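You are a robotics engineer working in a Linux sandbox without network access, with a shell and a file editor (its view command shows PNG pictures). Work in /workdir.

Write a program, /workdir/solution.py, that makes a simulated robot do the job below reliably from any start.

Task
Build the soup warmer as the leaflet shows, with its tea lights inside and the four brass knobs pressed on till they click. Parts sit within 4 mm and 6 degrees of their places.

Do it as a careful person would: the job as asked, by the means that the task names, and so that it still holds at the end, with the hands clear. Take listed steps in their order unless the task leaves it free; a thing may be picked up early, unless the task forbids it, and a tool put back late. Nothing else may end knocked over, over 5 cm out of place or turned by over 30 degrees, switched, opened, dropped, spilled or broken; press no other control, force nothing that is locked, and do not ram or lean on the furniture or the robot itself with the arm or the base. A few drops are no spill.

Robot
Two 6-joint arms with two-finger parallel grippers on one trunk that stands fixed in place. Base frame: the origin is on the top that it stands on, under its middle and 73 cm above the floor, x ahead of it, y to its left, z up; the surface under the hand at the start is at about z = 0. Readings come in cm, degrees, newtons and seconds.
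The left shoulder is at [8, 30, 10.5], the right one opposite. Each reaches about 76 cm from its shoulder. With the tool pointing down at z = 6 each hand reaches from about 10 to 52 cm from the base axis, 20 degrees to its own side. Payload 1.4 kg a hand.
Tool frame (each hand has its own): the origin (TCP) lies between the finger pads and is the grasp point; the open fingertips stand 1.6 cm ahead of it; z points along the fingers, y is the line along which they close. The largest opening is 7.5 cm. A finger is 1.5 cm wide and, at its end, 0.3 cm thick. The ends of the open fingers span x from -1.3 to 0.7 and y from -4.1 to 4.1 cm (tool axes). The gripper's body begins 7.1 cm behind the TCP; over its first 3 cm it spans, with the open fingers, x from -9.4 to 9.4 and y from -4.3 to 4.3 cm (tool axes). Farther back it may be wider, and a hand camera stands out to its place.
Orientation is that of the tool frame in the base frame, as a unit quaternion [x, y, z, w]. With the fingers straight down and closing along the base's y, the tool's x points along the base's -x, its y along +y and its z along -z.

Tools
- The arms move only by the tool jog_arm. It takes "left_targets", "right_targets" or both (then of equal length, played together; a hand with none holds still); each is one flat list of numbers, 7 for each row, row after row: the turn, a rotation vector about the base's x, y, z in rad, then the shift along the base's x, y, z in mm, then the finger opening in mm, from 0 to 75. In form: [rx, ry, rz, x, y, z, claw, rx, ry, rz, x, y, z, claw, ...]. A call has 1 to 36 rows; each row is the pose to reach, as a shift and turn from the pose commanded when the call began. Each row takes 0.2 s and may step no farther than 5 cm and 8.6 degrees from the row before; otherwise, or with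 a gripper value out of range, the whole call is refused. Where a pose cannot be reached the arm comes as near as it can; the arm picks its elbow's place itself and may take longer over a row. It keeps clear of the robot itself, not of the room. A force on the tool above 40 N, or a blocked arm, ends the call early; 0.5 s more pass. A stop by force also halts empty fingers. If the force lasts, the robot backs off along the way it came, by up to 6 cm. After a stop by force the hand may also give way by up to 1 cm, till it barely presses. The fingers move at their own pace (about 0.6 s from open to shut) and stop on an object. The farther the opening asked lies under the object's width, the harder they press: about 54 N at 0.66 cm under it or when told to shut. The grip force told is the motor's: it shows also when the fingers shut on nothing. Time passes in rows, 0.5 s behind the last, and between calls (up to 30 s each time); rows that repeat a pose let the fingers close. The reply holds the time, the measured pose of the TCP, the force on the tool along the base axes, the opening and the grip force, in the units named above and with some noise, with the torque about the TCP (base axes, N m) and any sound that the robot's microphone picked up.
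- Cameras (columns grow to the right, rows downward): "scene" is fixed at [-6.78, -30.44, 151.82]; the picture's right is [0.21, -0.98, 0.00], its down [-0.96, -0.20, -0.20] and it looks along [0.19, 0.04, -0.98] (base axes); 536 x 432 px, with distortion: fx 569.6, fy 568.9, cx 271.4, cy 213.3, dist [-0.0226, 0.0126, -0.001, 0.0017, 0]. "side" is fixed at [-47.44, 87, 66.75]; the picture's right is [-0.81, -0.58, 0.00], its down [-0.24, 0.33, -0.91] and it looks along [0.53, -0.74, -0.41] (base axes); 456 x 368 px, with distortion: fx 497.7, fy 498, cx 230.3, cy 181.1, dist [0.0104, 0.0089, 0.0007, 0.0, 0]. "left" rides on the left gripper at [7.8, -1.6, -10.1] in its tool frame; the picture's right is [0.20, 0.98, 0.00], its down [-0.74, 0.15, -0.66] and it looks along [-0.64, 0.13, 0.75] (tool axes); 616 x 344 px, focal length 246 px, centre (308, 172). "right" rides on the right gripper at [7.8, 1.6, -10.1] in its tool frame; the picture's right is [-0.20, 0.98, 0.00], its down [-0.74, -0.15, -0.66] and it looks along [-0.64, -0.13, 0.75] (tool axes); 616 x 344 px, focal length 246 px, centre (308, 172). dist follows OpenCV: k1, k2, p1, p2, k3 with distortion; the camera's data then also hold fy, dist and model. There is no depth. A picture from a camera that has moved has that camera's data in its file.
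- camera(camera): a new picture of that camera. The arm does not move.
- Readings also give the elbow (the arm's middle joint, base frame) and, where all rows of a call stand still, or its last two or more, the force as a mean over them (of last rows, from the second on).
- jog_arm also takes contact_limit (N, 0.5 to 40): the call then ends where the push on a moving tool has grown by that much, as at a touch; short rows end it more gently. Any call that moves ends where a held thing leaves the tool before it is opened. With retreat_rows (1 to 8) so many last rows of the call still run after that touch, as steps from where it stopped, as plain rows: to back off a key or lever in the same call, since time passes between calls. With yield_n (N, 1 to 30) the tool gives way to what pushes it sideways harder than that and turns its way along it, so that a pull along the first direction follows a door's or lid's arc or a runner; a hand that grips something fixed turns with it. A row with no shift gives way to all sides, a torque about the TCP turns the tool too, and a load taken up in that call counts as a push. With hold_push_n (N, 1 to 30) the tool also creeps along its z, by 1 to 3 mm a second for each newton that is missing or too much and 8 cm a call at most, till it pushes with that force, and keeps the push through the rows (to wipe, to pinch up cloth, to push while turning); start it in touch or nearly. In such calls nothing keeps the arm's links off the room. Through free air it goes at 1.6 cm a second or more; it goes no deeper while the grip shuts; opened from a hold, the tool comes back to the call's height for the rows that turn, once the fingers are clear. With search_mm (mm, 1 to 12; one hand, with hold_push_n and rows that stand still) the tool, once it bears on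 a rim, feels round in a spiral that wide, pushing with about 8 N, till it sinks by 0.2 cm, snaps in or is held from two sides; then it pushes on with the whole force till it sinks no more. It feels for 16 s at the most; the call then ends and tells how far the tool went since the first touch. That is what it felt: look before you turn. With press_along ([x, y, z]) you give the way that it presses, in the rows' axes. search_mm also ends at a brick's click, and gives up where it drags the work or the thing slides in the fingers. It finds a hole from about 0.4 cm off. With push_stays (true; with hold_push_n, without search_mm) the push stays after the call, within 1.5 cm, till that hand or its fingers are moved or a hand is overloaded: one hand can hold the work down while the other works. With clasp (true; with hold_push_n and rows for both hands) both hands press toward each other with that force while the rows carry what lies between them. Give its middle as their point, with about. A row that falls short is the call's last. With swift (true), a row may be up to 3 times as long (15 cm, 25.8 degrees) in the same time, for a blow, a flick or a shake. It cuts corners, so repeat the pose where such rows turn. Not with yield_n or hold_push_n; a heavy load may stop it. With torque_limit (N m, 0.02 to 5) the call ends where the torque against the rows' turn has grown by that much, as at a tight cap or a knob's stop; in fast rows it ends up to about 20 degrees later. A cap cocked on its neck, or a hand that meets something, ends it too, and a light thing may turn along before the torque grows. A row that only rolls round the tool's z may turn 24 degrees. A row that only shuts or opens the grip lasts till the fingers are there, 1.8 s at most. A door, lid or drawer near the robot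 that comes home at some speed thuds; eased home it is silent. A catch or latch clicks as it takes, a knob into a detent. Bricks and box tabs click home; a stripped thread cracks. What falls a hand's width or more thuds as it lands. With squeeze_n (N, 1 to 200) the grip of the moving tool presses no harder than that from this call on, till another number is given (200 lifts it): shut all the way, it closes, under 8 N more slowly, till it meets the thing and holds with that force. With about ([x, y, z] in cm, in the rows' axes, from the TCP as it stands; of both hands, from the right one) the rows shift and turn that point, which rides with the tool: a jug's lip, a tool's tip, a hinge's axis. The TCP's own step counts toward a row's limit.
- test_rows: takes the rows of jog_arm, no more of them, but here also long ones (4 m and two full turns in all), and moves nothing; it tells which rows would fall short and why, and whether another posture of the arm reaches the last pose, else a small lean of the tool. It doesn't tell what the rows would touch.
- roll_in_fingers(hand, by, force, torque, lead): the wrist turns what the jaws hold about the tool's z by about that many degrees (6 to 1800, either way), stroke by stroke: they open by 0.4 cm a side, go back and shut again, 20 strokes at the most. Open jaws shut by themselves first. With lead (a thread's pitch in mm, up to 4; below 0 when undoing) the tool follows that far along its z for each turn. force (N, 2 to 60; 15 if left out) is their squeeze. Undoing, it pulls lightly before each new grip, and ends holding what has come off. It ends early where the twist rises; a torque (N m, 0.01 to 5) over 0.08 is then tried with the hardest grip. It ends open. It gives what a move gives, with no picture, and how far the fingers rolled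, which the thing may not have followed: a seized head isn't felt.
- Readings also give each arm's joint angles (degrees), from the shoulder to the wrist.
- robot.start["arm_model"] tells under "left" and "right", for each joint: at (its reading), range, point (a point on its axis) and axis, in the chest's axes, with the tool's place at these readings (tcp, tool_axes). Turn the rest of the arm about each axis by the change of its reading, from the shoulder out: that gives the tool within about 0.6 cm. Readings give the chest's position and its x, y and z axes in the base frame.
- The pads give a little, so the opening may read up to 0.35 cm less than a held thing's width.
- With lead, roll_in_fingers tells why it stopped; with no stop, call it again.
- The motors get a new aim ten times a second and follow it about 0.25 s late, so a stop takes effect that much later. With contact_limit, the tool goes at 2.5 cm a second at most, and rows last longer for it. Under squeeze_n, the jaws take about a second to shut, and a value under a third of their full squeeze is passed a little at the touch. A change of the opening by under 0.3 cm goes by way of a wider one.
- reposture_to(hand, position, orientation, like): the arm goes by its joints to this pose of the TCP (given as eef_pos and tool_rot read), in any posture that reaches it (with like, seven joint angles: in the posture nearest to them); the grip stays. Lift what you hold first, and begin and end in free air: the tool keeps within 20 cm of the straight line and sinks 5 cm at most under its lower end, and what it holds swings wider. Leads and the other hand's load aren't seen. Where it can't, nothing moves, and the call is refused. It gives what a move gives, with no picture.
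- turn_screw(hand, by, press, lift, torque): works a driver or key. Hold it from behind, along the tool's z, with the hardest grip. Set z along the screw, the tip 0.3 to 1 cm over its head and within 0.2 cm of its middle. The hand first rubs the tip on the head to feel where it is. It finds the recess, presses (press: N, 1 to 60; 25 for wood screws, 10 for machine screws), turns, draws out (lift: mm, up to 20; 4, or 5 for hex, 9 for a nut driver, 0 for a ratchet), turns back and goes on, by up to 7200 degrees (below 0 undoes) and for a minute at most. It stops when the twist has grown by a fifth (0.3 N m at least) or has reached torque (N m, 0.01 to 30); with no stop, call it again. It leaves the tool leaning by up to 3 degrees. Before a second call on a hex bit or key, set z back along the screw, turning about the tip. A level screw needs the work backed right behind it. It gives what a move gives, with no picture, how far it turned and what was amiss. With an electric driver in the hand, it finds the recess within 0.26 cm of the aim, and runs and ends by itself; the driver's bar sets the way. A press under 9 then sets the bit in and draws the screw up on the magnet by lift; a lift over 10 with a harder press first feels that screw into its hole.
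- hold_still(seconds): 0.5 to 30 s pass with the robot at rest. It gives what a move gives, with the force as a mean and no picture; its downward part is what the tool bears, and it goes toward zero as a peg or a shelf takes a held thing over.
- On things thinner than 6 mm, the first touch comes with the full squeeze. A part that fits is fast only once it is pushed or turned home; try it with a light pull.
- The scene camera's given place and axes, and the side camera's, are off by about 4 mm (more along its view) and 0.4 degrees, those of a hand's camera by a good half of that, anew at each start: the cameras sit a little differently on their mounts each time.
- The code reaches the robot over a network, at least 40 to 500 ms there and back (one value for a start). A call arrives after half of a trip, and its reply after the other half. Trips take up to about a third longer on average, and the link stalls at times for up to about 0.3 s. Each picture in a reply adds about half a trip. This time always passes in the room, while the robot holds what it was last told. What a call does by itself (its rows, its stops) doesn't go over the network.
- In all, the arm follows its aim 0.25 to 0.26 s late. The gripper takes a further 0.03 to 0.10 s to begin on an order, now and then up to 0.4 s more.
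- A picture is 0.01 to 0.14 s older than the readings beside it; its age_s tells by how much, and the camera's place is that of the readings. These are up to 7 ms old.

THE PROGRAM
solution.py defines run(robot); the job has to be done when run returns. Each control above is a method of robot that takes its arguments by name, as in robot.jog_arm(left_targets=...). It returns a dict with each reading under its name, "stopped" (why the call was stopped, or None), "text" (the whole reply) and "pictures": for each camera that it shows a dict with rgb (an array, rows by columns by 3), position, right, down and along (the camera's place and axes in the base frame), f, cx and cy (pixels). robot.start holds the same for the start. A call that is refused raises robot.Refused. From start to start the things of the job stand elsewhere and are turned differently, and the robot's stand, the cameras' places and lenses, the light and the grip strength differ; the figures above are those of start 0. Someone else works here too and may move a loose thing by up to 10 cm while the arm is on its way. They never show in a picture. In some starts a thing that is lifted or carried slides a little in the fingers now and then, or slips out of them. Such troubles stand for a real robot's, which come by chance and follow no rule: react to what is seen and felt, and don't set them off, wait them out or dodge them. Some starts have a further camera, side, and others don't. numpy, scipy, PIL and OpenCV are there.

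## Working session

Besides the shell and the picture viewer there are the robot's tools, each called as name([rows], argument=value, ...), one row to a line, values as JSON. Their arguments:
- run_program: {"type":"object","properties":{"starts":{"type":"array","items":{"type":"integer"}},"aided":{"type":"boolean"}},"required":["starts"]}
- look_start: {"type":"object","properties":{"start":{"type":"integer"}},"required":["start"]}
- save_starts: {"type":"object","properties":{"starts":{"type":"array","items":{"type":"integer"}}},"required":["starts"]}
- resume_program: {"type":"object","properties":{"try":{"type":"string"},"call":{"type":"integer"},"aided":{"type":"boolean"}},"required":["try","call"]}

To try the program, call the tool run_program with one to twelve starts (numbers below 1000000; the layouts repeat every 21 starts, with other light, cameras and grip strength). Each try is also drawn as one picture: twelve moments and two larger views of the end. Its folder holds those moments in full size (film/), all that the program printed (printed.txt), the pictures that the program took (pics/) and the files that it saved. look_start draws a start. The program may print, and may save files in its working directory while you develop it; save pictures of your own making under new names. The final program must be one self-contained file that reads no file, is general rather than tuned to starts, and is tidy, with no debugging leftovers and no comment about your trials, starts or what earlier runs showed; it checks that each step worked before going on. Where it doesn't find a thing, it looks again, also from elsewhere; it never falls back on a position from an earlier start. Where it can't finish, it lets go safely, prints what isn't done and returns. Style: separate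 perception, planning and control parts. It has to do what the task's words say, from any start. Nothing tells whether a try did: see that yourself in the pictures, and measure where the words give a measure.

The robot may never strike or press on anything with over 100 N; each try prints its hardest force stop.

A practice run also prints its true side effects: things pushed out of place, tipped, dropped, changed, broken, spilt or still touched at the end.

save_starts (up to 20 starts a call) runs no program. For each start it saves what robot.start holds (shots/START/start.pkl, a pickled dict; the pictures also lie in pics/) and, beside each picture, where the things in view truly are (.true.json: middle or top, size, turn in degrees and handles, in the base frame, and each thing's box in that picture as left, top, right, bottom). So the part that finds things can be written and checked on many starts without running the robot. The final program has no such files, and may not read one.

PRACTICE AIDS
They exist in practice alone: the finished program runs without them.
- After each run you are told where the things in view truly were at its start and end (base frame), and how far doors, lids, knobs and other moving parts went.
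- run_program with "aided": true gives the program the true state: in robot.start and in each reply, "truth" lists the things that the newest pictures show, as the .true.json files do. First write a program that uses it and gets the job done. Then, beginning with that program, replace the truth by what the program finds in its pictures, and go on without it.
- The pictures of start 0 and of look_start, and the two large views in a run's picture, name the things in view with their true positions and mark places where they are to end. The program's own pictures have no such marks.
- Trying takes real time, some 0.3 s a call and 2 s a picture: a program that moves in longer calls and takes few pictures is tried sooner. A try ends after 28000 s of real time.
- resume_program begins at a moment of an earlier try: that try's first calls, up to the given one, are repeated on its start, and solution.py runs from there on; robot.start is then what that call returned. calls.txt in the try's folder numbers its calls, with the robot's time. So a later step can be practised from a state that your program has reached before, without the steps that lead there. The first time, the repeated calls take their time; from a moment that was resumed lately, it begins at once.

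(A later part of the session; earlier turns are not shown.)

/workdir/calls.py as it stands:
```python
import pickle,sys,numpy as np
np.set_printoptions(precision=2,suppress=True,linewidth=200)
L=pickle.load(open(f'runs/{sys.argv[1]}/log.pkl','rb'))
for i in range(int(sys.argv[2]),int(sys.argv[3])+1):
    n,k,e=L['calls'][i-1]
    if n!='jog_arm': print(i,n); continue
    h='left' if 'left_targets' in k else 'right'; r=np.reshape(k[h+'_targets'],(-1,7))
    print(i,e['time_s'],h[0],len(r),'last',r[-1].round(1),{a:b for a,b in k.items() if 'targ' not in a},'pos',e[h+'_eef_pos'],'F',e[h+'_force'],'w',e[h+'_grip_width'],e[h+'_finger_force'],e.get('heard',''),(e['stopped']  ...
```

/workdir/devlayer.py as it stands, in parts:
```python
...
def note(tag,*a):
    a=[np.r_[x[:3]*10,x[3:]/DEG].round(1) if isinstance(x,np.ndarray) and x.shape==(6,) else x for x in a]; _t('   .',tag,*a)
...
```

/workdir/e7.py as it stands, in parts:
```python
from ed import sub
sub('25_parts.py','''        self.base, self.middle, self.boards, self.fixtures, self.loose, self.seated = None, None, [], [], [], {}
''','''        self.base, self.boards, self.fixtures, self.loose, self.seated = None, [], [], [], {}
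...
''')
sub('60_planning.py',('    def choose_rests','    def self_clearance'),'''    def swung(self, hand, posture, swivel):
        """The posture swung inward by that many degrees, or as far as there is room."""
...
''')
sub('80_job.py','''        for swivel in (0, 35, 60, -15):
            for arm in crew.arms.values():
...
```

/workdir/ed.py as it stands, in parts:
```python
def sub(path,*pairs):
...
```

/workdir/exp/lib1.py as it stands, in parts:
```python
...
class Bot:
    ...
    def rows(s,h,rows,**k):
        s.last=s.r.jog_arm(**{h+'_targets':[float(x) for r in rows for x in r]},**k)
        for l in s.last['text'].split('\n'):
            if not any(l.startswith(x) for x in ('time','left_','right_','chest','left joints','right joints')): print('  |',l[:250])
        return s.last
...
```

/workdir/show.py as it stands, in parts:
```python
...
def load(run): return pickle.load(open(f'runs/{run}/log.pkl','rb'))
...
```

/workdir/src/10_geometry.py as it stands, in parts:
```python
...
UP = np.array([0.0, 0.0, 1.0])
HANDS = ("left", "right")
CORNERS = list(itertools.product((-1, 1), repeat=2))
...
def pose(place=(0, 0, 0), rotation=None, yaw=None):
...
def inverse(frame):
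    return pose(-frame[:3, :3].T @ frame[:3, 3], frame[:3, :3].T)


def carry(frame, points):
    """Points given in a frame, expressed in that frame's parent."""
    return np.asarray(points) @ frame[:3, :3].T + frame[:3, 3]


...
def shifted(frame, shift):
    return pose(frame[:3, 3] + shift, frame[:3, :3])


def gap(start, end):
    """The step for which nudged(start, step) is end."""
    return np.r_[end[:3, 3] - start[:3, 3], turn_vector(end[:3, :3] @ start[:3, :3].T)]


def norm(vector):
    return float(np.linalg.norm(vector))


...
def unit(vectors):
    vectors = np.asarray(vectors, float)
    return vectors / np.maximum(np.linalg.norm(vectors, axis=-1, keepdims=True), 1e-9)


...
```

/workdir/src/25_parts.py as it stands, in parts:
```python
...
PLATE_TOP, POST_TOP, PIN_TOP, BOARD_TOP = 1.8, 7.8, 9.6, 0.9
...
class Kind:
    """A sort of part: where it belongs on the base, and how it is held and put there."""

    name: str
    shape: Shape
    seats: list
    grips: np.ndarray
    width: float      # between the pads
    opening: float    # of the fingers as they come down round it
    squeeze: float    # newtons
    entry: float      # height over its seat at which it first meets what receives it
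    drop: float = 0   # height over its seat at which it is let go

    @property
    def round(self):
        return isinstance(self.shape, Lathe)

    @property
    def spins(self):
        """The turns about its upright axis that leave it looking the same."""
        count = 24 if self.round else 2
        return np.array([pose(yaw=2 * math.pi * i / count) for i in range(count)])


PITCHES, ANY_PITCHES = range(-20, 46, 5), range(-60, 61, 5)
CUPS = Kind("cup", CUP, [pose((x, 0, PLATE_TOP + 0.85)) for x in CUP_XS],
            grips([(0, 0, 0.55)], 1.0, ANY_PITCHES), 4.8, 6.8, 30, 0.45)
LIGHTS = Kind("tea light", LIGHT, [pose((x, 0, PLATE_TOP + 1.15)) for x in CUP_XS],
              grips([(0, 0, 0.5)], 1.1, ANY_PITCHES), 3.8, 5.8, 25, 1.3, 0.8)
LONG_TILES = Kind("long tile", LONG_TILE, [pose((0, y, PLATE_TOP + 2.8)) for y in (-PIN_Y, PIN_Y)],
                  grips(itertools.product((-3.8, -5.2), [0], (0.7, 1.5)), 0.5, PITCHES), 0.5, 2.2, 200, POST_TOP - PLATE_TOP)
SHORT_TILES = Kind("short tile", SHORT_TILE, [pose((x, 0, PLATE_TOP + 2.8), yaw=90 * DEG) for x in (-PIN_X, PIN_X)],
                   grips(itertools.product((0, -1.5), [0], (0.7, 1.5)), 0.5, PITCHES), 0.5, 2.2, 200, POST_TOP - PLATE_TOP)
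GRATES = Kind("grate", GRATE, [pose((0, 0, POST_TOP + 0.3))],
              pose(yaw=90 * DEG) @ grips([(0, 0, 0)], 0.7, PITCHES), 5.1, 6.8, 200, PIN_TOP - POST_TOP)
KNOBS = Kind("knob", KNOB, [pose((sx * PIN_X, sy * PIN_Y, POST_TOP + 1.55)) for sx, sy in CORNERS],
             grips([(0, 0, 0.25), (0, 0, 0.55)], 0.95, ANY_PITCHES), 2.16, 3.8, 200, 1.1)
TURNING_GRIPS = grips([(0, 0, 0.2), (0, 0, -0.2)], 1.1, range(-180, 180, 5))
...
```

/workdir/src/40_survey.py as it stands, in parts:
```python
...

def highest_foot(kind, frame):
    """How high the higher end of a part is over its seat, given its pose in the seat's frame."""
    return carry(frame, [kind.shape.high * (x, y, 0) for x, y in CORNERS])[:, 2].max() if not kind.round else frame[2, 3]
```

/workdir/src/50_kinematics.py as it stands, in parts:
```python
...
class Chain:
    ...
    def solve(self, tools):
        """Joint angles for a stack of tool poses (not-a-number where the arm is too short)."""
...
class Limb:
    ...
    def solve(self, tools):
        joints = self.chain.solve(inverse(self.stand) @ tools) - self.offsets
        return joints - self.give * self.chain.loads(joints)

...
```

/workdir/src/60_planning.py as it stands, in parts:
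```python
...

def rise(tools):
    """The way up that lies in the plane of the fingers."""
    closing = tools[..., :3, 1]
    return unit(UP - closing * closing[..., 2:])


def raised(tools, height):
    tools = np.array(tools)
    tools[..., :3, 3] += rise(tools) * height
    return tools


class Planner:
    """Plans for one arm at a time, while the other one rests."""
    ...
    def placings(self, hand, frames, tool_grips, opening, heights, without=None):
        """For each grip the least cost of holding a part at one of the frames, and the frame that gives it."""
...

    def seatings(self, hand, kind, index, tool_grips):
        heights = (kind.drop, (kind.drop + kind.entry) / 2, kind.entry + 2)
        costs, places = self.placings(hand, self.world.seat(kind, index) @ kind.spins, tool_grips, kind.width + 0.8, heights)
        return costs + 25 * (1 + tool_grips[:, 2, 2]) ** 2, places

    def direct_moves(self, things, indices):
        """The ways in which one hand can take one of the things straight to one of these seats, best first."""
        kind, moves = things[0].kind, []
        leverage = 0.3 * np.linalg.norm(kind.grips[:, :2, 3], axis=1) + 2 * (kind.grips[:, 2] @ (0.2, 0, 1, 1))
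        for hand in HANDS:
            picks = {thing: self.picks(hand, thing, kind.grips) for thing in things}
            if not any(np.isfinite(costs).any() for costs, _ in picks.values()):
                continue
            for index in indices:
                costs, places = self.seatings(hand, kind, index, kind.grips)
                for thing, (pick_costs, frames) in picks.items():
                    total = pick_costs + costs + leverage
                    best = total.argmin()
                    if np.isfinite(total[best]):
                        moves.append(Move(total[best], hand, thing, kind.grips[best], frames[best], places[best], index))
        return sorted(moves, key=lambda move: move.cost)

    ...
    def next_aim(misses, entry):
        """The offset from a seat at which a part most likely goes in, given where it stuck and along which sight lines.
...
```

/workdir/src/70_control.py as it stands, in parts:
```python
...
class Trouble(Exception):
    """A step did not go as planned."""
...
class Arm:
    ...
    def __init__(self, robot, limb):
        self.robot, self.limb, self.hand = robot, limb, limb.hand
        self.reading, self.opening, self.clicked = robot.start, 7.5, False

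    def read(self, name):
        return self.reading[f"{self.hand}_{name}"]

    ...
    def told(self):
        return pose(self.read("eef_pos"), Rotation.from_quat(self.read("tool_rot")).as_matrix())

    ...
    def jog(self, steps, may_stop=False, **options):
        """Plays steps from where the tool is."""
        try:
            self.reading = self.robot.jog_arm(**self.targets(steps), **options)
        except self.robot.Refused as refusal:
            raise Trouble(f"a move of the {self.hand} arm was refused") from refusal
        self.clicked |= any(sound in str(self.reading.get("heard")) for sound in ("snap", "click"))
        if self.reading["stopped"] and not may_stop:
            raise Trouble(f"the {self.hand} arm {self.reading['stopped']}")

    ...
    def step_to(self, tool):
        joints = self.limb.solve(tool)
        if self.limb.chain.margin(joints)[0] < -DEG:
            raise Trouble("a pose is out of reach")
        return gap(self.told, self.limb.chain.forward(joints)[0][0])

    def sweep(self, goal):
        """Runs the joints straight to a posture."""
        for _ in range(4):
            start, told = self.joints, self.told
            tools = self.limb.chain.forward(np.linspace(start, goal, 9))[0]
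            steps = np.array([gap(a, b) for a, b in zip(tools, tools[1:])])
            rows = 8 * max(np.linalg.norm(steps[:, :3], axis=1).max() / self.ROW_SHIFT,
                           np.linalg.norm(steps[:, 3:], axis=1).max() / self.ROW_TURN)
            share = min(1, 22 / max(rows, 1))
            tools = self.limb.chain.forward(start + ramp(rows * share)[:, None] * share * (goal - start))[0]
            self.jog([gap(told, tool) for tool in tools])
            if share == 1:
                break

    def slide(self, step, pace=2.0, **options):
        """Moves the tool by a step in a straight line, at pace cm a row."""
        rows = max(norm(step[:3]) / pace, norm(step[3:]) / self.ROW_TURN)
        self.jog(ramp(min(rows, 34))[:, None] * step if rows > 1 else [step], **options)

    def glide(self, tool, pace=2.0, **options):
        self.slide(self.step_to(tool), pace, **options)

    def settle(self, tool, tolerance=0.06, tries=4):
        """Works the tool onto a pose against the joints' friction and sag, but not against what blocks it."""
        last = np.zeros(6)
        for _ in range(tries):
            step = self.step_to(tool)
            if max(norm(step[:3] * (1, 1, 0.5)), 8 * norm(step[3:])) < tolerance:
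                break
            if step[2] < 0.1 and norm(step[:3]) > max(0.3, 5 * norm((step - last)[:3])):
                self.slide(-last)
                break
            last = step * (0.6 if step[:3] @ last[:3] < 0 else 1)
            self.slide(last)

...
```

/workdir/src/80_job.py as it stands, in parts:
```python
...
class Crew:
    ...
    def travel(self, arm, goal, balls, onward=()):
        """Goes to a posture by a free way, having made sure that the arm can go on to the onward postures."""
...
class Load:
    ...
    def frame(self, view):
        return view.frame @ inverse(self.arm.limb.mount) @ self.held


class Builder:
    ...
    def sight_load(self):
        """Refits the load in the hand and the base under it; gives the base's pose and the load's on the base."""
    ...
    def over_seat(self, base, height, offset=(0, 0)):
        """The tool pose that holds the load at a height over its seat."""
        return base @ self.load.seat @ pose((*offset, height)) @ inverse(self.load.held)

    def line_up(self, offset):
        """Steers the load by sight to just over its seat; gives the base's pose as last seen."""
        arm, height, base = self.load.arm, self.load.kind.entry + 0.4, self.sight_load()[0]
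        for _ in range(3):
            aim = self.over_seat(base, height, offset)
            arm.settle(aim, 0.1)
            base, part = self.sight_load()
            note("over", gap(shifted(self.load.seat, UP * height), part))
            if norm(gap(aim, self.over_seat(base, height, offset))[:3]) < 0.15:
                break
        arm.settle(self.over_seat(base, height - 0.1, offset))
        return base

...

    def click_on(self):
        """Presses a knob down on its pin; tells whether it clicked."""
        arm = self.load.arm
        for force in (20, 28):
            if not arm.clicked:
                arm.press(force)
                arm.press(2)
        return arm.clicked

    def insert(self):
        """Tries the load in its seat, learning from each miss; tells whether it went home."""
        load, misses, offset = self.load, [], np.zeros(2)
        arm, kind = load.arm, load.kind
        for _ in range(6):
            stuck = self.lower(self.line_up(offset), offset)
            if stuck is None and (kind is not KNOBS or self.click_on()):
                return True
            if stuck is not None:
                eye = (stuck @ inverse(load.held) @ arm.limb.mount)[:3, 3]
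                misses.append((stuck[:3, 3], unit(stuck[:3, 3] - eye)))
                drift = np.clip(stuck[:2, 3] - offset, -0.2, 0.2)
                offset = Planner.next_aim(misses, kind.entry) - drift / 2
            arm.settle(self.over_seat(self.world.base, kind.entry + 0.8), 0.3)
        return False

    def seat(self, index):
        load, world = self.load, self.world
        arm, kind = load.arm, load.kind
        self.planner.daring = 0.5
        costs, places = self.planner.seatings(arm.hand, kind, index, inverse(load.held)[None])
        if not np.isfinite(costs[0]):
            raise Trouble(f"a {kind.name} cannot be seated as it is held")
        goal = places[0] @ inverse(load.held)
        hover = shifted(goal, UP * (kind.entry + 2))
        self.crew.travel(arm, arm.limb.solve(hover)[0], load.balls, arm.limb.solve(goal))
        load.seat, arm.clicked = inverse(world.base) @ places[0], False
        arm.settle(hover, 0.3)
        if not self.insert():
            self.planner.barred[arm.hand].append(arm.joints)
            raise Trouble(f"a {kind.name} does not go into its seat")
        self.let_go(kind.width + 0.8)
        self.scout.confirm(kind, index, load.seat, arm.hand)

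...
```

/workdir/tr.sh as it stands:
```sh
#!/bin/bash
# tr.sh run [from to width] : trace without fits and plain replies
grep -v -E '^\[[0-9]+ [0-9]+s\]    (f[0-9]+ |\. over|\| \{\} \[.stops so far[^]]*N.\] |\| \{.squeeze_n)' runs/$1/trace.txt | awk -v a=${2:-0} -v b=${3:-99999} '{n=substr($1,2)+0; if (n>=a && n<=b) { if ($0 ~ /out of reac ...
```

```bash
cd /workdir && cat > t_true.py <<'EOF'
import pickle,sys
L=pickle.load(open(f'/workdir/runs/{sys.argv[1]}/log.pkl','rb')); last={}
# prints when things truly moved: t_true.py run name-part a b
for n in range(int(sys.argv[3]),min(int(sys.argv[4]),len(L['calls']))+1):
    if L['calls'][n-1][0]=='camera':
        T=[(t['centre'],t['yaw'],t['tilt']) for t in L['calls'][n-1][2].get('truth',[]) if sys.argv[2] in t['name']]
        new=[t for t in T if str(t) not in last]
        if new: print(n,new)
        last.update({str(t):1 for t in T})
EOF
python3 t_true.py 020_start5 base 1 400;  python3 t_true.py 020_start5 long 300 340; awk '{n=substr($1,2)+0; if (n>=305 && n<=337) print}' runs/020_start5/trace.txt | grep -v "sup 0.[0-4]" | cut -c1-150 | sed -E 's/ +/ /g' | grep -v "LONG_TILE"; python3 calls.py 020_start5 318 337 | cut -c1-150
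```

```text
1 [([32.6, -21.6, 4.8], 6.0, 0)]
319 [([32.9, -21.3, 4.8], 4.0, 0)]
322 [([33.4, -20.8, 4.8], 2.0, 0)]
325 [([33.4, -20.8, 4.8], 1.0, 0)]
302 [([42.8, -50.2, 3.7], -93.0, 0), ([32.0, -16.2, 10.3], 5.0, 13)]
307 [([31.5, -16.4, 10.7], 5.0, 13)]
312 [([31.8, -16.8, 10.5], 5.0, 2)]
319 [([32.2, -16.5, 10.2], 4.0, 2)]
322 [([33.0, -15.8, 10.0], 3.0, 4)]
325 [([32.3, -13.3, 11.5], 4.0, 10)]
330 [([33.4, -14.8, 11.3], 2.0, 2)]
340 [([33.7, -15.7, 10.3], 0.0, 2)]
[307 481s] f178 BASE sup 0.89 n285 d0.2 at [ 32.72 -22.17 0.07] T0 moved [ 2.9 -3.1 0.7 0.2 -0. -0.4]
[312 486s] f183 BASE sup 0.86 n293 d0.2 at [ 32.72 -22.02 0.09] T0 moved [ 0.1 1.5 0.9 0.5 -0.1 -0.1]
[312 486s] . over [-0.1 -6.3 -5.1 -2. 1.1 -0. ]
[319 494s] f188 BASE sup 0.87 n243 d0.5 at [ 32.82 -21.58 -0.19] T1 moved [ 1. 4.4 -1.9 0.4 0.4 -1.4]
[319 494s] . in [ 1.6 -5.5 56.8 0.5 -0.5 0.8] 5.3 5.76
[322 499s] f193 BASE sup 0.60 n250 d0.8 at [ 33.1 -21.13 -0.25] T1 moved [ 2.8 4.5 -2.5 0.7 0.4 -1.6]
[322 499s] . in [ 6. -2.1 54.9 1.2 -4. 0.5] 3.8 6.17
[325 501s] f198 BASE sup 0.83 n241 d0.5 at [ 33.4 -20.84 0.03] T1 moved [ 3.1 2.9 0.3 0.6 -0.1 -0.7]
[330 507s] f203 BASE sup 0.82 n254 d0.4 at [ 33.39 -21.39 0.06] T0 moved [-0.2 -5.5 0.6 -0.2 -0. -0.4]
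[330 507s] . over [0.8 5. 1.3 0.7 0.1 0.4]
[333 509s] f208 BASE sup 0.86 n253 d0.4 at [ 33.33 -21.34 0.08] T0 moved [-0.5 0.5 0.8 -0. 0.1 0.1]
[333 509s] . over [ 0.7 4.8 1.3 0.8 -0.5 0.1]
318 493.8 r 4 last [ 0.  -0.   0.   0.5  2.7 -3.3  0. ] {} pos [28.78, -16.54, 10.63] F [-17.6, -12.7, 9.5] w 0.45 54.1  
319 camera
320 496.1 r 5 last [ -0.    0.   -0.   -1.9   6.  -18.6   0. ] {} pos [29.63, -15.77, 10.35] F [-20.1, -10.4, 15.1] w 0.45 54.4  
321 498.6 r 9 last [ -0.    0.1   0.  -10.4  -1.7 -15.8   0. ] {} pos [29.62, -15.75, 10.26] F [-18.3, -10.1, 13.1] w 0.45 53.7  
322 camera
323 500.2 r 1 last [-0.   0.1 -0.  -6.5  3.6 18.   0. ] {} pos [29.34, -15.53, 10.2] F [-0.3, -6.3, -4.9] w 0.45 53.8  
324 501.1 r 1 last [ 0.  -0.   0.  -3.7  1.4 18.6  0. ] {} pos [29.0, -15.19, 11.94] F [1.3, -4.6, -3.6] w 0.45 54.2  
325 camera
326 503.1 r 4 last [ 0.  -0.2 -0.  10.   1.6 -4.9  0. ] {} pos [30.46, -11.38, 13.41] F [3.4, 2.3, 0.6] w 0.45 54.0  
327 504.7 r 4 last [ -0.1   0.   -0.   -2.8 -21.9 -11.8   0. ] {} pos [30.14, -13.55, 12.31] F [-1.9, -0.1, -2.2] w 0.45 54.4  
328 505.6 r 1 last [ -0.1   0.   -0.   -1.4 -14.8  -8.6   0. ] {} pos [29.93, -14.84, 11.6] F [-0.3, -2.8, -3.3] w 0.45 53.6  
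329 506.6 r 1 last [ 0.   0.  -0.   0.7 -1.9 -1.5  0. ] {} pos [29.99, -14.99, 11.48] F [-0.6, 1.3, -0.6] w 0.45 54.1  
330 camera
331 508.0 r 1 last [-0.   0.  -0.   0.3 -4.2 -0.8  0. ] {} pos [30.0, -15.03, 11.46] F [-0.9, 1.9, 0.1] w 0.45 54.5  
332 508.9 r 1 last [ 0.  -0.   0.  -0.3  4.2  0.8  0. ] {} pos [29.9, -14.86, 11.48] F [-0.8, -4.0, -2.6] w 0.45 53.9  
333 camera
334 510.3 r 1 last [-0.   0.  -0.   1.  -5.2 -1.6  0. ] {} pos [30.01, -15.03, 11.44] F [-1.7, 2.1, 0.5] w 0.45 54.1  
335 511.3 r 1 last [-0.   0.  -0.  -0.1 -3.5 -1.2  0. ] {} pos [29.97, -15.24, 11.21] F [-1.3, -0.6, -4.1] w 0.45 53.5  
336 512.2 r 1 last [-0.  -0.  -0.   0.3 -1.4  1.1  0. ] {} pos [29.94, -15.31, 11.17] F [-0.8, 0.9, -0.8] w 0.45 53.7  
337 513.1 r 1 last [ 0.  -0.  -0.   0.6 -0.7  1.5  0. ] {} pos [29.98, -15.85, 11.24] F [-0.2, -0.9, -1.7] w 0.45 54.2  
```

```bash
cd /workdir && ./tr.sh 020_start5 285 303; awk '{n=substr($1,2)+0; if (n>=290 && n<=312) print}' runs/020_start5/trace.txt | grep "LONG_TILE" | cut -c1-150 | sed -E 's/ +/ /g'; python3 calls.py 020_start5 292 317 | cut -c1-150; python3 t_true.py 020_start5 long 280 305; python3 show.py 020_start5 170 174 179 r=0 s=1.1 c=2
```

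```text
[302] . in [0. 0.1 56. 0.5 12.6 -0.1] 5.3 7.67
[290 462s] f159 LONG_TILE sup 0.44 n98 d1.4 at [ 32.21 -16.55 10.92] T1 moved [ 0.1 0.4 -0.6 -0.5 1.4 0.8]
[290 462s] f160 LONG_TILE sup 0.88 n80 d1.9 at [ 32.01 -16.6 10.53] T11 moved [-1.9 -0.1 -4.6 -1.2 11.2 0.1]
[290 462s] f161 LONG_TILE sup 0.83 n81 d2.2 at [ 32.02 -16.6 10.54] T11 moved [-2.5 -0.1 -9.5 -2. 18.9 0.1]
[290 462s] f162 LONG_TILE sup 0.88 n80 d1.9 at [ 32. -16.61 10.47] T11 moved [-0.6 -0. -0.3 -0.4 3.6 0. ]
[295 467s] f164 LONG_TILE sup 0.43 n83 d1.6 at [ 32.17 -16.46 10.95] T1 moved [ 0.4 0.6 -0.7 -0.7 1.2 1. ]
[295 467s] f165 LONG_TILE sup 0.75 n78 d2.4 at [ 31.97 -16.52 10.35] T11 moved [-1.6 -0.1 -6.7 -1.5 11.1 0.1]
[295 467s] f166 LONG_TILE sup 0.66 n83 d2.7 at [ 32.08 -16.51 10.15] T8 moved [ -0.9 -0. -13.7 -2.6 16. 0.4]
[295 467s] f167 LONG_TILE sup 0.83 n76 d2.2 at [ 31.93 -16.55 10.32] T12 moved [-1. -0.2 -2.1 -0.5 4.8 -0. ]
[302 476s] f169 LONG_TILE sup 0.44 n106 d1.6 at [ 32.18 -16.3 10.43] T2 moved [ 0.6 1.5 -2.4 -1.3 3. 1.6]
[302 476s] f170 LONG_TILE sup 0.80 n111 d2.9 at [ 32.08 -16.42 10.02] T12 moved [-0.4 0.3 -6.5 -1.4 12.4 0.7]
[302 476s] f171 LONG_TILE sup 0.77 n111 d3.0 at [ 32.16 -16.39 10.06] T10 moved [ 0.1 0.6 -11.1 -2.2 18.9 1. ]
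[302 476s] f172 LONG_TILE sup 0.89 n116 d1.8 at [ 31.95 -16.44 10.11] T13 moved [-0.6 0.1 -0.7 -0.3 5.8 0.2]
[307 481s] f174 LONG_TILE sup 0.26 n115 d1.5 at [ 31.8 -16.84 10.98] T3 moved [-1. 0.2 -3.1 -0.3 2.6 0.2]
[307 481s] f175 LONG_TILE sup 0.83 n118 d1.8 at [ 31.88 -16.9 10.64] T12 moved [-0.2 -0.3 -6.5 -1.3 12.5 -0.2]
[307 481s] f176 LONG_TILE sup 0.83 n118 d1.9 at [ 31.92 -16.9 10.63] T12 moved [ 0.2 -0.5 -11.7 -1.9 20.4 -0.3]
[307 481s] f177 LONG_TILE sup 0.84 n117 d1.8 at [ 31.84 -16.9 10.65] T12 moved [ 0.1 -0.2 -1.6 -0.6 4.6 -0.1]
[312 486s] f179 LONG_TILE sup 0.44 n79 d1.3 at [ 32.24 -17.25 10.62] T2 moved [ 0.3 0.3 0.7 0. -0.2 0.2]
[312 486s] f180 LONG_TILE sup 0.39 n82 d3.0 at [ 32.23 -17.24 10.54] T2 moved [ 0.1 0.4 -0.1 0.2 -2. 0.4]
[312 486s] f181 LONG_TILE sup 0.30 n85 d2.6 at [ 32.29 -17.26 9.59] T9 moved [ 0.8 0.1 -14.7 0. -2.4 0.4]
[312 486s] f182 LONG_TILE sup 0.23 n91 d2.4 at [ 32.17 -17.33 9.55] T8 moved [ 0.2 -0.3 -5. 0.1 -1.1 -0.3]
292 465.4 r 1 last [-0.  -0.   0.  -1.7  0.9 -0.5  0. ] {} pos [28.63, -16.49, 11.97] F [2.2, -1.2, 8.5] w 0.45 53.4  
293 466.3 r 1 last [-0.   0.   0.  -1.5  0.7 -0.4  0. ] {} pos [28.62, -16.43, 11.95] F [3.5, -1.4, 8.1] w 0.45 54.1  
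294 467.3 r 1 last [ 0.   0.   0.  -1.4  0.1 -0.2  0. ] {} pos [28.66, -16.5, 11.89] F [-1.2, -1.8, 6.3] w 0.45 54.0  
295 camera
296 469.6 r 4 last [ 0.  -0.2 -0.  -2.8  1.1 -0.5  0. ] {} pos [28.54, -16.39, 11.86] F [0.9, -1.3, 5.8] w 0.45 54.0  
297 470.5 r 1 last [ 0.   0.  -0.  -1.6  0.  -0.2  0. ] {} pos [28.53, -16.39, 11.86] F [4.4, 1.2, 9.6] w 0.45 53.3  
298 471.4 r 1 last [ 0.   0.  -0.  -1.5  0.  -0.2  0. ] {} pos [28.52, -16.38, 11.82] F [1.2, -2.3, 5.5] w 0.45 54.1  
299 472.3 r 1 last [ 0.   0.   0.  -1.4 -0.1  0.2  0. ] {} pos [28.52, -16.4, 11.82] F [-0.4, -1.8, 2.8] w 0.45 53.9  
300 474.2 r 6 last [ 0.   0.   0.  -1.4  0.2 -9.8  0. ] {} pos [28.54, -16.36, 11.65] F [1.5, -0.8, 10.9] w 0.45 53.8  
301 476.0 r 5 last [-0.   0.   0.  -1.6 -0.2 -8.1  0. ] {} pos [28.53, -16.33, 11.55] F [-2.0, -3.7, 14.0] w 0.45 54.2  
302 camera
303 477.9 r 4 last [ 0.  -0.2 -0.  -3.4  0.4  4.9  0. ] {} pos [28.48, -16.27, 11.38] F [3.9, -1.4, 8.0] w 0.45 54.0  
304 478.8 r 1 last [ 0.  -0.   0.  -2.9 -0.2  6.6  0. ] {} pos [26.85, -15.91, 10.49] F [0.8, 1.6, 0.3] w 0.45 54.3  
305 480.3 r 4 last [-0.  -0.1 -0.  13.4 -3.8 15.5  0. ] {} pos [27.03, -16.11, 10.95] F [-0.4, 1.5, -2.0] w 0.45 53.8  
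306 481.3 r 1 last [-0.  -0.1 -0.  11.6 -1.8 10.9  0. ] {} pos [28.22, -16.73, 11.9] F [-1.1, -0.5, -2.6] w 0.45 53.6  
307 camera
308 483.3 r 4 last [ 0.  -0.2 -0.   4.9  1.3 -3.4  0. ] {} pos [28.39, -17.22, 11.17] F [0.3, 1.1, -0.1] w 0.45 53.9  
309 484.3 r 1 last [ 0.  -0.  -0.   3.2  6.2  3.9  0. ] {} pos [28.29, -17.06, 11.05] F [-1.9, -3.6, 2.8] w 0.45 53.7  
310 485.2 r 1 last [ 0.  -0.  -0.   4.2  4.6  5.1  0. ] {} pos [28.38, -17.15, 11.07] F [-6.4, -0.2, 2.0] w 0.45 53.4  
311 486.2 r 1 last [ 0.  -0.   0.   3.3  5.5  4.9  0. ] {} pos [28.38, -17.08, 11.07] F [-7.9, -6.1, 0.2] w 0.45 53.8  
312 camera
313 487.7 r 1 last [ 0.  -0.  -0.   3.   5.8  3.7  0. ] {} pos [28.37, -17.04, 11.06] F [-8.4, -5.6, 0.9] w 0.45 53.8  
314 488.6 r 1 last [ 0.  -0.  -0.   3.1  5.4  3.8  0. ] {} pos [28.4, -17.05, 11.05] F [-11.3, -7.6, 2.6] w 0.45 53.9  
315 489.5 r 1 last [ 0.  -0.   0.   2.8  5.5  3.9  0. ] {} pos [28.35, -16.91, 11.02] F [-11.9, -8.1, 6.1] w 0.45 53.5  
316 490.4 r 1 last [ 0.  -0.   0.   3.3  4.1  4.2  0. ] {} pos [28.44, -16.85, 10.97] F [-14.0, -8.8, 6.5] w 0.45 54.0  
317 492.1 r 5 last [ 0.  -0.   0.   2.3  3.6 -5.3  0. ] {} pos [28.62, -16.76, 10.77] F [-17.1, -7.5, 9.3] w 0.45 53.3  
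280 [([42.8, -50.2, 3.7], -93.0, 0), ([37.2, -49.8, 7.1], -94.0, 1)]
285 [([31.7, -16.3, 12.5], 5.0, 1)]
290 [([32.0, -16.2, 10.5], 6.0, 11)]
295 [([32.0, -16.2, 10.4], 5.0, 12)]
302 [([32.0, -16.2, 10.3], 5.0, 13)]
```

View /workdir/v/a.png

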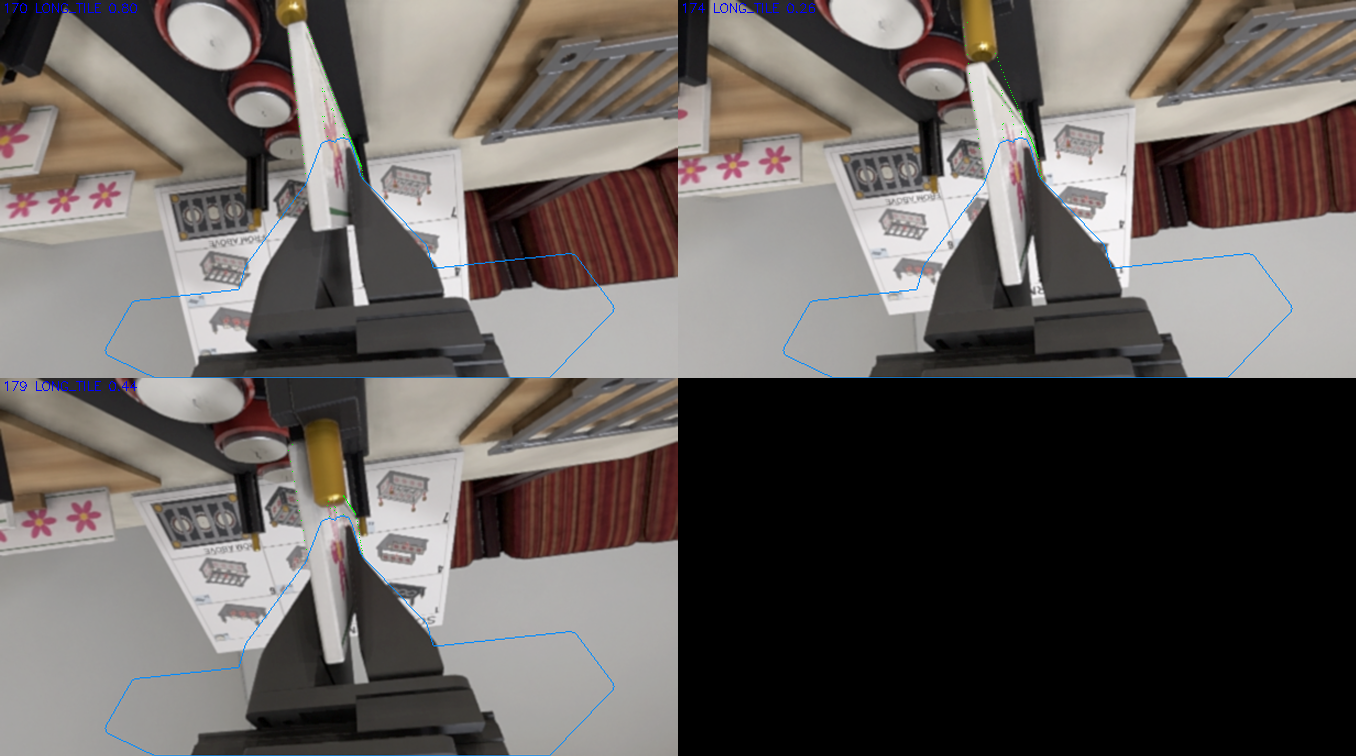

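```bash
cd /workdir && cat > t_wind.py <<'EOF'
exec(open('show.py').read())
for run in sys.argv[1:]:
    L=load(run); S=L['start']; cmd={h:np.array(S[h+'_eef_pos'])+0. for h in HANDS}; rows=[]; guard=0; prev=None
    for i,(n,k,e) in enumerate(L['calls']):
        if n!='jog_arm': continue
        h='left' if 'left_targets' in k else 'right'; T=np.reshape(k[h+'_targets'],(-1,7)); cmd[h]=cmd[h]+T[-1,3:6]/10
        p=np.array(e[h+'_eef_pos'])
        if e['stopped'] or 'hold_push_n' in k: cmd[h]=p+0; continue
        if len(T)==1: rows.append((i+1,norm((cmd[h]-p)[:2]),(cmd[h]-p)[2],norm(e[h+'_force'][:2])))
        if prev is not None and norm(T[-1,3:6])>1 and norm(T[-1,3:6]+prev)<1e-6: guard+=1
        prev=T[-1,3:6]
    r=np.array(rows); print(run,'lat',np.percentile(r[:,1],(50,90,99,100)),'z',np.percentile(r[:,2],(1,50,99)),'F',np.percentile(r[:,3],(50,90,99,100)),'corr',np.corrcoef(r[:,1],r[:,3])[0,1].round(2),'guard',guard,'F>10:',r[r[:,3]>10,0].astype(int)[:14])
EOF
python3 t_wind.py 020_start5 020_start18 016_start4 016_start7 016_start8 016_start10 016_start11 016_start13 016_start17 016_start6
```

```text
020_start5 lat [0.24 0.82 4.07 4.99] z [-1.15  0.24  3.34] F [ 1.68  5.15 13.3  16.54] corr 0.66 guard 6 F>10: [313 314 315 316 550]
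020_start18 lat [0.13 0.27 0.46 0.53] z [-0.38 -0.03  0.59] F [ 1.51  4.93  9.78 10.61] corr -0.03 guard 0 F>10: [710]
016_start4 lat [0.16 0.75 3.19 4.19] z [-2.64  0.08  1.61] F [ 2.27  6.29 10.2  12.32] corr 0.15 guard 3 F>10: [171 286 294 723 731]
016_start7 lat [0.19 0.71 3.46 3.69] z [-1.    0.14  7.22] F [ 1.78  7.22 17.9  20.21] corr 0.72 guard 4 F>10: [504 644 645 647 648 649 650 652 653 654 655 884]
016_start8 lat [0.13 0.33 0.54 0.63] z [-0.66 -0.04  1.68] F [ 2.19  6.61  9.99 10.43] corr 0.12 guard 1 F>10: [353 360 517]
016_start10 lat [0.16 0.35 0.43 0.5 ] z [-0.42  0.01  0.92] F [ 1.46  4.7  11.27 12.57] corr -0.03 guard 0 F>10: [253 259 418 420]
016_start11 lat [0.21 2.38 2.52 2.58] z [-1.61  0.05  2.39] F [ 1.84  5.31  8.92 10.2 ] corr 0.08 guard 0 F>10: [248 821]
016_start13 lat [0.21 0.84 1.4  1.6 ] z [-0.68  0.25  1.93] F [ 1.84  5.99  8.59 11.18] corr -0.07 guard 0 F>10: [738 739]
016_start17 lat [0.22 2.94 3.14 3.31] z [-0.42  0.26  4.28] F [ 1.76  5.58 11.34 14.16] corr 0.03 guard 0 F>10: [209 226 505 507 508]
016_start6 lat [0.11 0.29 0.43 0.51] z [-0.38 -0.01  1.71] F [ 1.35  4.66  9.75 11.73] corr 0.02 guard 1 F>10: [705]
```

```bash
cd /workdir && cat > e8.py <<'EOF'
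from ed import sub
sub('25_parts.py','''    entry: float      # height over its seat at which it first meets what receives it
''','''    gates: tuple      # heights over its seat at which it can catch on what receives it, from the top down
''','''    @property
    def round(self):''','''    @property
    def entry(self):
        return self.gates[0]

    @property
    def round(self):''',
'''PITCHES, ANY_PITCHES = range(-20, 46, 5), range(-60, 61, 5)
''','''PITCHES, ANY_PITCHES = range(-20, 46, 5), range(-60, 61, 5)
TILE_GATES = (PIN_TOP - PLATE_TOP - 0.1, POST_TOP - PLATE_TOP)
''','30, 0.45)','30, (0.45,))','25, 1.3, 0.8)','25, (1.3,), 0.8)','200, PIN_TOP - POST_TOP)','200, (PIN_TOP - POST_TOP,))','200, 1.1)','200, (1.1,))',
'(-3.8, -5.2), [0], (0.7, 1.5)), 0.5, PITCHES), 0.5, 2.2, 200, POST_TOP - PLATE_TOP)','(-3.8, -5.2), [0], (0.7, 1.5)), 0.5, PITCHES), 0.5, 2.2, 200, TILE_GATES)',
'(0, -1.5), [0], (0.7, 1.5)), 0.5, PITCHES), 0.5, 2.2, 200, POST_TOP - PLATE_TOP)','(0, -1.5), [0], (0.7, 1.5)), 0.5, PITCHES), 0.5, 2.2, 200, TILE_GATES)')
s=open('src/40_survey.py').read(); i=s.index('def highest_foot')
open('src/40_survey.py','w').write(s[:i]+'''def foot_heights(kind, frame):
    """How high the corners of a part are over its seat, given its pose in the seat's frame."""
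    return carry(frame, [kind.shape.high * (x, y, 0) * (not kind.round) for x, y in CORNERS])[:, 2]


''')
sub('60_planning.py','''    def seatings(self, hand, kind, index, tool_grips):
        heights = (kind.drop, (kind.drop + kind.entry) / 2, kind.entry + 2)
        costs, places = self.placings(hand, self.world.seat(kind, index) @ kind.spins, tool_grips, kind.width + 0.8, heights)
''','''    def seatings(self, hand, kind, seats, tool_grips):
        heights = (kind.drop, (kind.drop + kind.entry) / 2, kind.entry + 2)
        costs, places = self.placings(hand, seats, tool_grips, kind.width + 0.8, heights)
''','self.seatings(hand, kind, index, kind.grips)','self.seatings(hand, kind, self.world.seat(kind, index) @ kind.spins, kind.grips)')
sub('70_control.py','''        self.reading, self.opening, self.clicked = robot.start, 7.5, False
''','''        self.reading, self.opening, self.clicked = robot.start, 7.5, False
        self.lead = np.zeros(3)   # of the commanded place over the told one
''','''        """Plays steps from where the tool is."""
''','''        """Plays steps from where the tool is."""
        aim = self.told[:3, 3] + self.lead + steps[-1][:3]
''','''        self.clicked |= any''','''        self.lead = (aim - self.told[:3, 3]) * (not self.reading["stopped"] and "hold_push_n" not in options)
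        self.clicked |= any''',
'''            if share == 1:
                break
''','''            self.lead = np.clip(self.lead, -0.4, (0.4, 0.4, 1.5))
            if share == 1:
                break
''',('    def settle','    def rise'),'''    def relax(self):
        """Takes the command back to the tool if something holds the tool back; tells whether it had to."""
        strain = self.lead * (1, 1, self.lead[2] < 0)
        if norm(strain) > 1:
            self.slide(np.r_[-0.8 * strain, 0, 0, 0])
        return norm(strain) > 1

    def settle(self, tool, tolerance=0.06, tries=4):
        """Works the tool onto a pose against the joints' friction and sag, but not against what blocks it."""
        last = np.zeros(6)
        for _ in range(tries):
            step = self.step_to(tool)
            if max(norm(step[:3] * (1, 1, 0.5)), 8 * norm(step[3:])) < tolerance:
                break
            last = step * (0.6 if step[:3] @ last[:3] < 0 else 1)
            self.slide(last)
            if self.relax():
                break

''')
sub('80_job.py',('    def line_up','    def click_on'),'''    def line_up(self, base, height, offset):
        """Steers the load by sight to a height over its seat; gives the base's pose as last seen."""
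        for _ in range(3):
            aim = self.over_seat(base, height + 0.1, offset)
            self.load.arm.settle(aim, 0.1)
            base, part = self.sight_load()
            note("over", gap(shifted(self.load.seat, UP * height), part))
            if norm(gap(aim, self.over_seat(base, height + 0.1, offset))[:3]) < 0.15:
                break
        self.load.arm.settle(self.over_seat(base, height, offset))
        return base

    def lower(self, base, offset):
        """Lowers the load past its gates and into its seat; gives its pose in the seat's frame if it sticks, else None."""
        arm, kind, last = self.load.arm, self.load.kind, self.load.kind.gates[-1]
        stages = [(gate, 0.7) for gate in kind.gates] + [(last, 2.2)] * (last > 2.2) + [(last, 9)] * (last - 0.55 > kind.drop)
        for gate, depth in stages:
            height, pace = max(gate - depth, kind.drop - 0.15), 0.3 if depth < 1 else 0.7
            base = self.line_up(base, gate + (0.3 if gate == last else 0.6), offset) if depth < 1 else base
            aim = self.over_seat(base, height, offset if depth < 1 else (0, 0))
            arm.glide(aim, pace)
            if arm.step_to(aim)[2] < -0.2:
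                arm.glide(aim, 0.3)
            if arm.clicked and kind is KNOBS:
                break
            base, part = self.sight_load()
            part = inverse(self.load.seat) @ part
            note("in", gap(pose(), part), round(height, 2), round(foot_heights(kind, part).max(), 2))
            if foot_heights(kind, part).max() > min(max(height, 0) + max(0.6, last / 4), gate - 0.2) or norm(part[:2, 3]) > 0.55:
                return part
        return None

''',('    def insert','        if not self.insert'),'''    def seat_for_load(self, seats):
        """The one of these poses on the base that the load is best put in, as it is held now."""
        load, self.planner.daring = self.load, 0.5
        costs, places = self.planner.seatings(load.arm.hand, load.kind, seats, inverse(load.held)[None])
        if not np.isfinite(costs[0]):
            raise Trouble(f"a {load.kind.name} cannot be seated as it is held")
        return places[0]

    def insert(self):
        """Tries the load in its seat, learning from each miss; tells whether it went home."""
        load, misses, offset = self.load, [], np.zeros(2)
        arm, kind = load.arm, load.kind
        for _ in range(6):
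            base = self.sight_load()[0]
            self.seat_for_load((self.world.base @ load.seat)[None])
            stuck = self.lower(base, offset)
            if stuck is None and (kind is not KNOBS or self.click_on()):
                return True
            arm.relax()
            arm.settle(raised(arm.tool, kind.entry + 1 - (0 if stuck is None else foot_heights(kind, stuck).min())), 0.3)
            if stuck is not None and kind.gates is TILE_GATES:
                offset = offset + 0.08 * unit(stuck[:2, 2])
            elif stuck is not None:
                eye = (stuck @ inverse(load.held) @ arm.limb.mount)[:3, 3]
                misses.append((stuck[:3, 3], unit(stuck[:3, 3] - eye)))
                offset = Planner.next_aim(misses, kind.entry) - np.clip(stuck[:2, 3] - offset, -0.2, 0.2) / 2
        return False

    def seat(self, index):
        load, world = self.load, self.world
        arm, kind = load.arm, load.kind
        place = self.seat_for_load(world.seat(kind, index) @ kind.spins)
        goal = place @ inverse(load.held)
        hover = shifted(goal, UP * (kind.entry + 2))
        self.crew.travel(arm, arm.limb.solve(hover)[0], load.balls, arm.limb.solve(goal))
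        load.seat, arm.clicked = inverse(world.base) @ place, False
        arm.settle(hover, 0.3)
''')
EOF
python3 e8.py; ./mk.sh; (OMP_NUM_THREADS=1 python3 t_plan.py 0 10 > exp/a.txt & OMP_NUM_THREADS=1 python3 t_plan.py 10 21 > exp/b.txt; wait); cat exp/a.txt exp/b.txt | cut -d'|' -f1,4,5,6; grep -c "X(" exp/a.txt exp/b.txt
```

```text
0 15 | r5/2.4 r-5/2.5 | r15 r10 | r25 
1 15 | l20/2.7 ! X(44,-10,T0) | l15 l30 | l10 
2 15 | r10 r20/2.8 | r10 r35/3.3 | l10 
3 15 | l15 l25/3.0 | l15 l25 | l10 
4 15 | r5 r10/2.4 | r10 r15 | l25 
5 15 | r10 r10 | r10 r-10/2.5 | r25 
6 15 | r5 r5 | r10 r15 | l15 
7 15 | r5 r5 | r10 r15 | r30 
8 15 | r5 r15/2.6 | r10 r20 | l20 
9 15 | r10 r20/2.8 | r10 r30/2.6 | l15 
10 15 | l20/2.7 r30/3.2 | l15 l30 | l10 
11 15 | r5 r10/2.3 | r10 r20 | l15 
12 15 | l20/2.8 r25/3.0 | l15 l30 | l10 
13 15 | r5 r10/2.4 | r10 r15 | r25 
14 15 | l15/2.6 ! X(43,-9,T0) | l15 l25 | l10 
15 15 | r15 r25/3.0 | r15 l20 | l10 
16 15 | l15/2.4 r25/2.9 | l15 r25 | l5 
17 15 | r10 r15/2.4 | r10 r25 | l25 
18 15 | l20/2.4 l30/3.1 | l15 r20 | l5 
19 15 | r10 r15/2.6 | r10 l35/5.1 | l15 
20 15 | r5 r10 | r10 r15 | r25 
exp/a.txt:1
exp/b.txt:1
```

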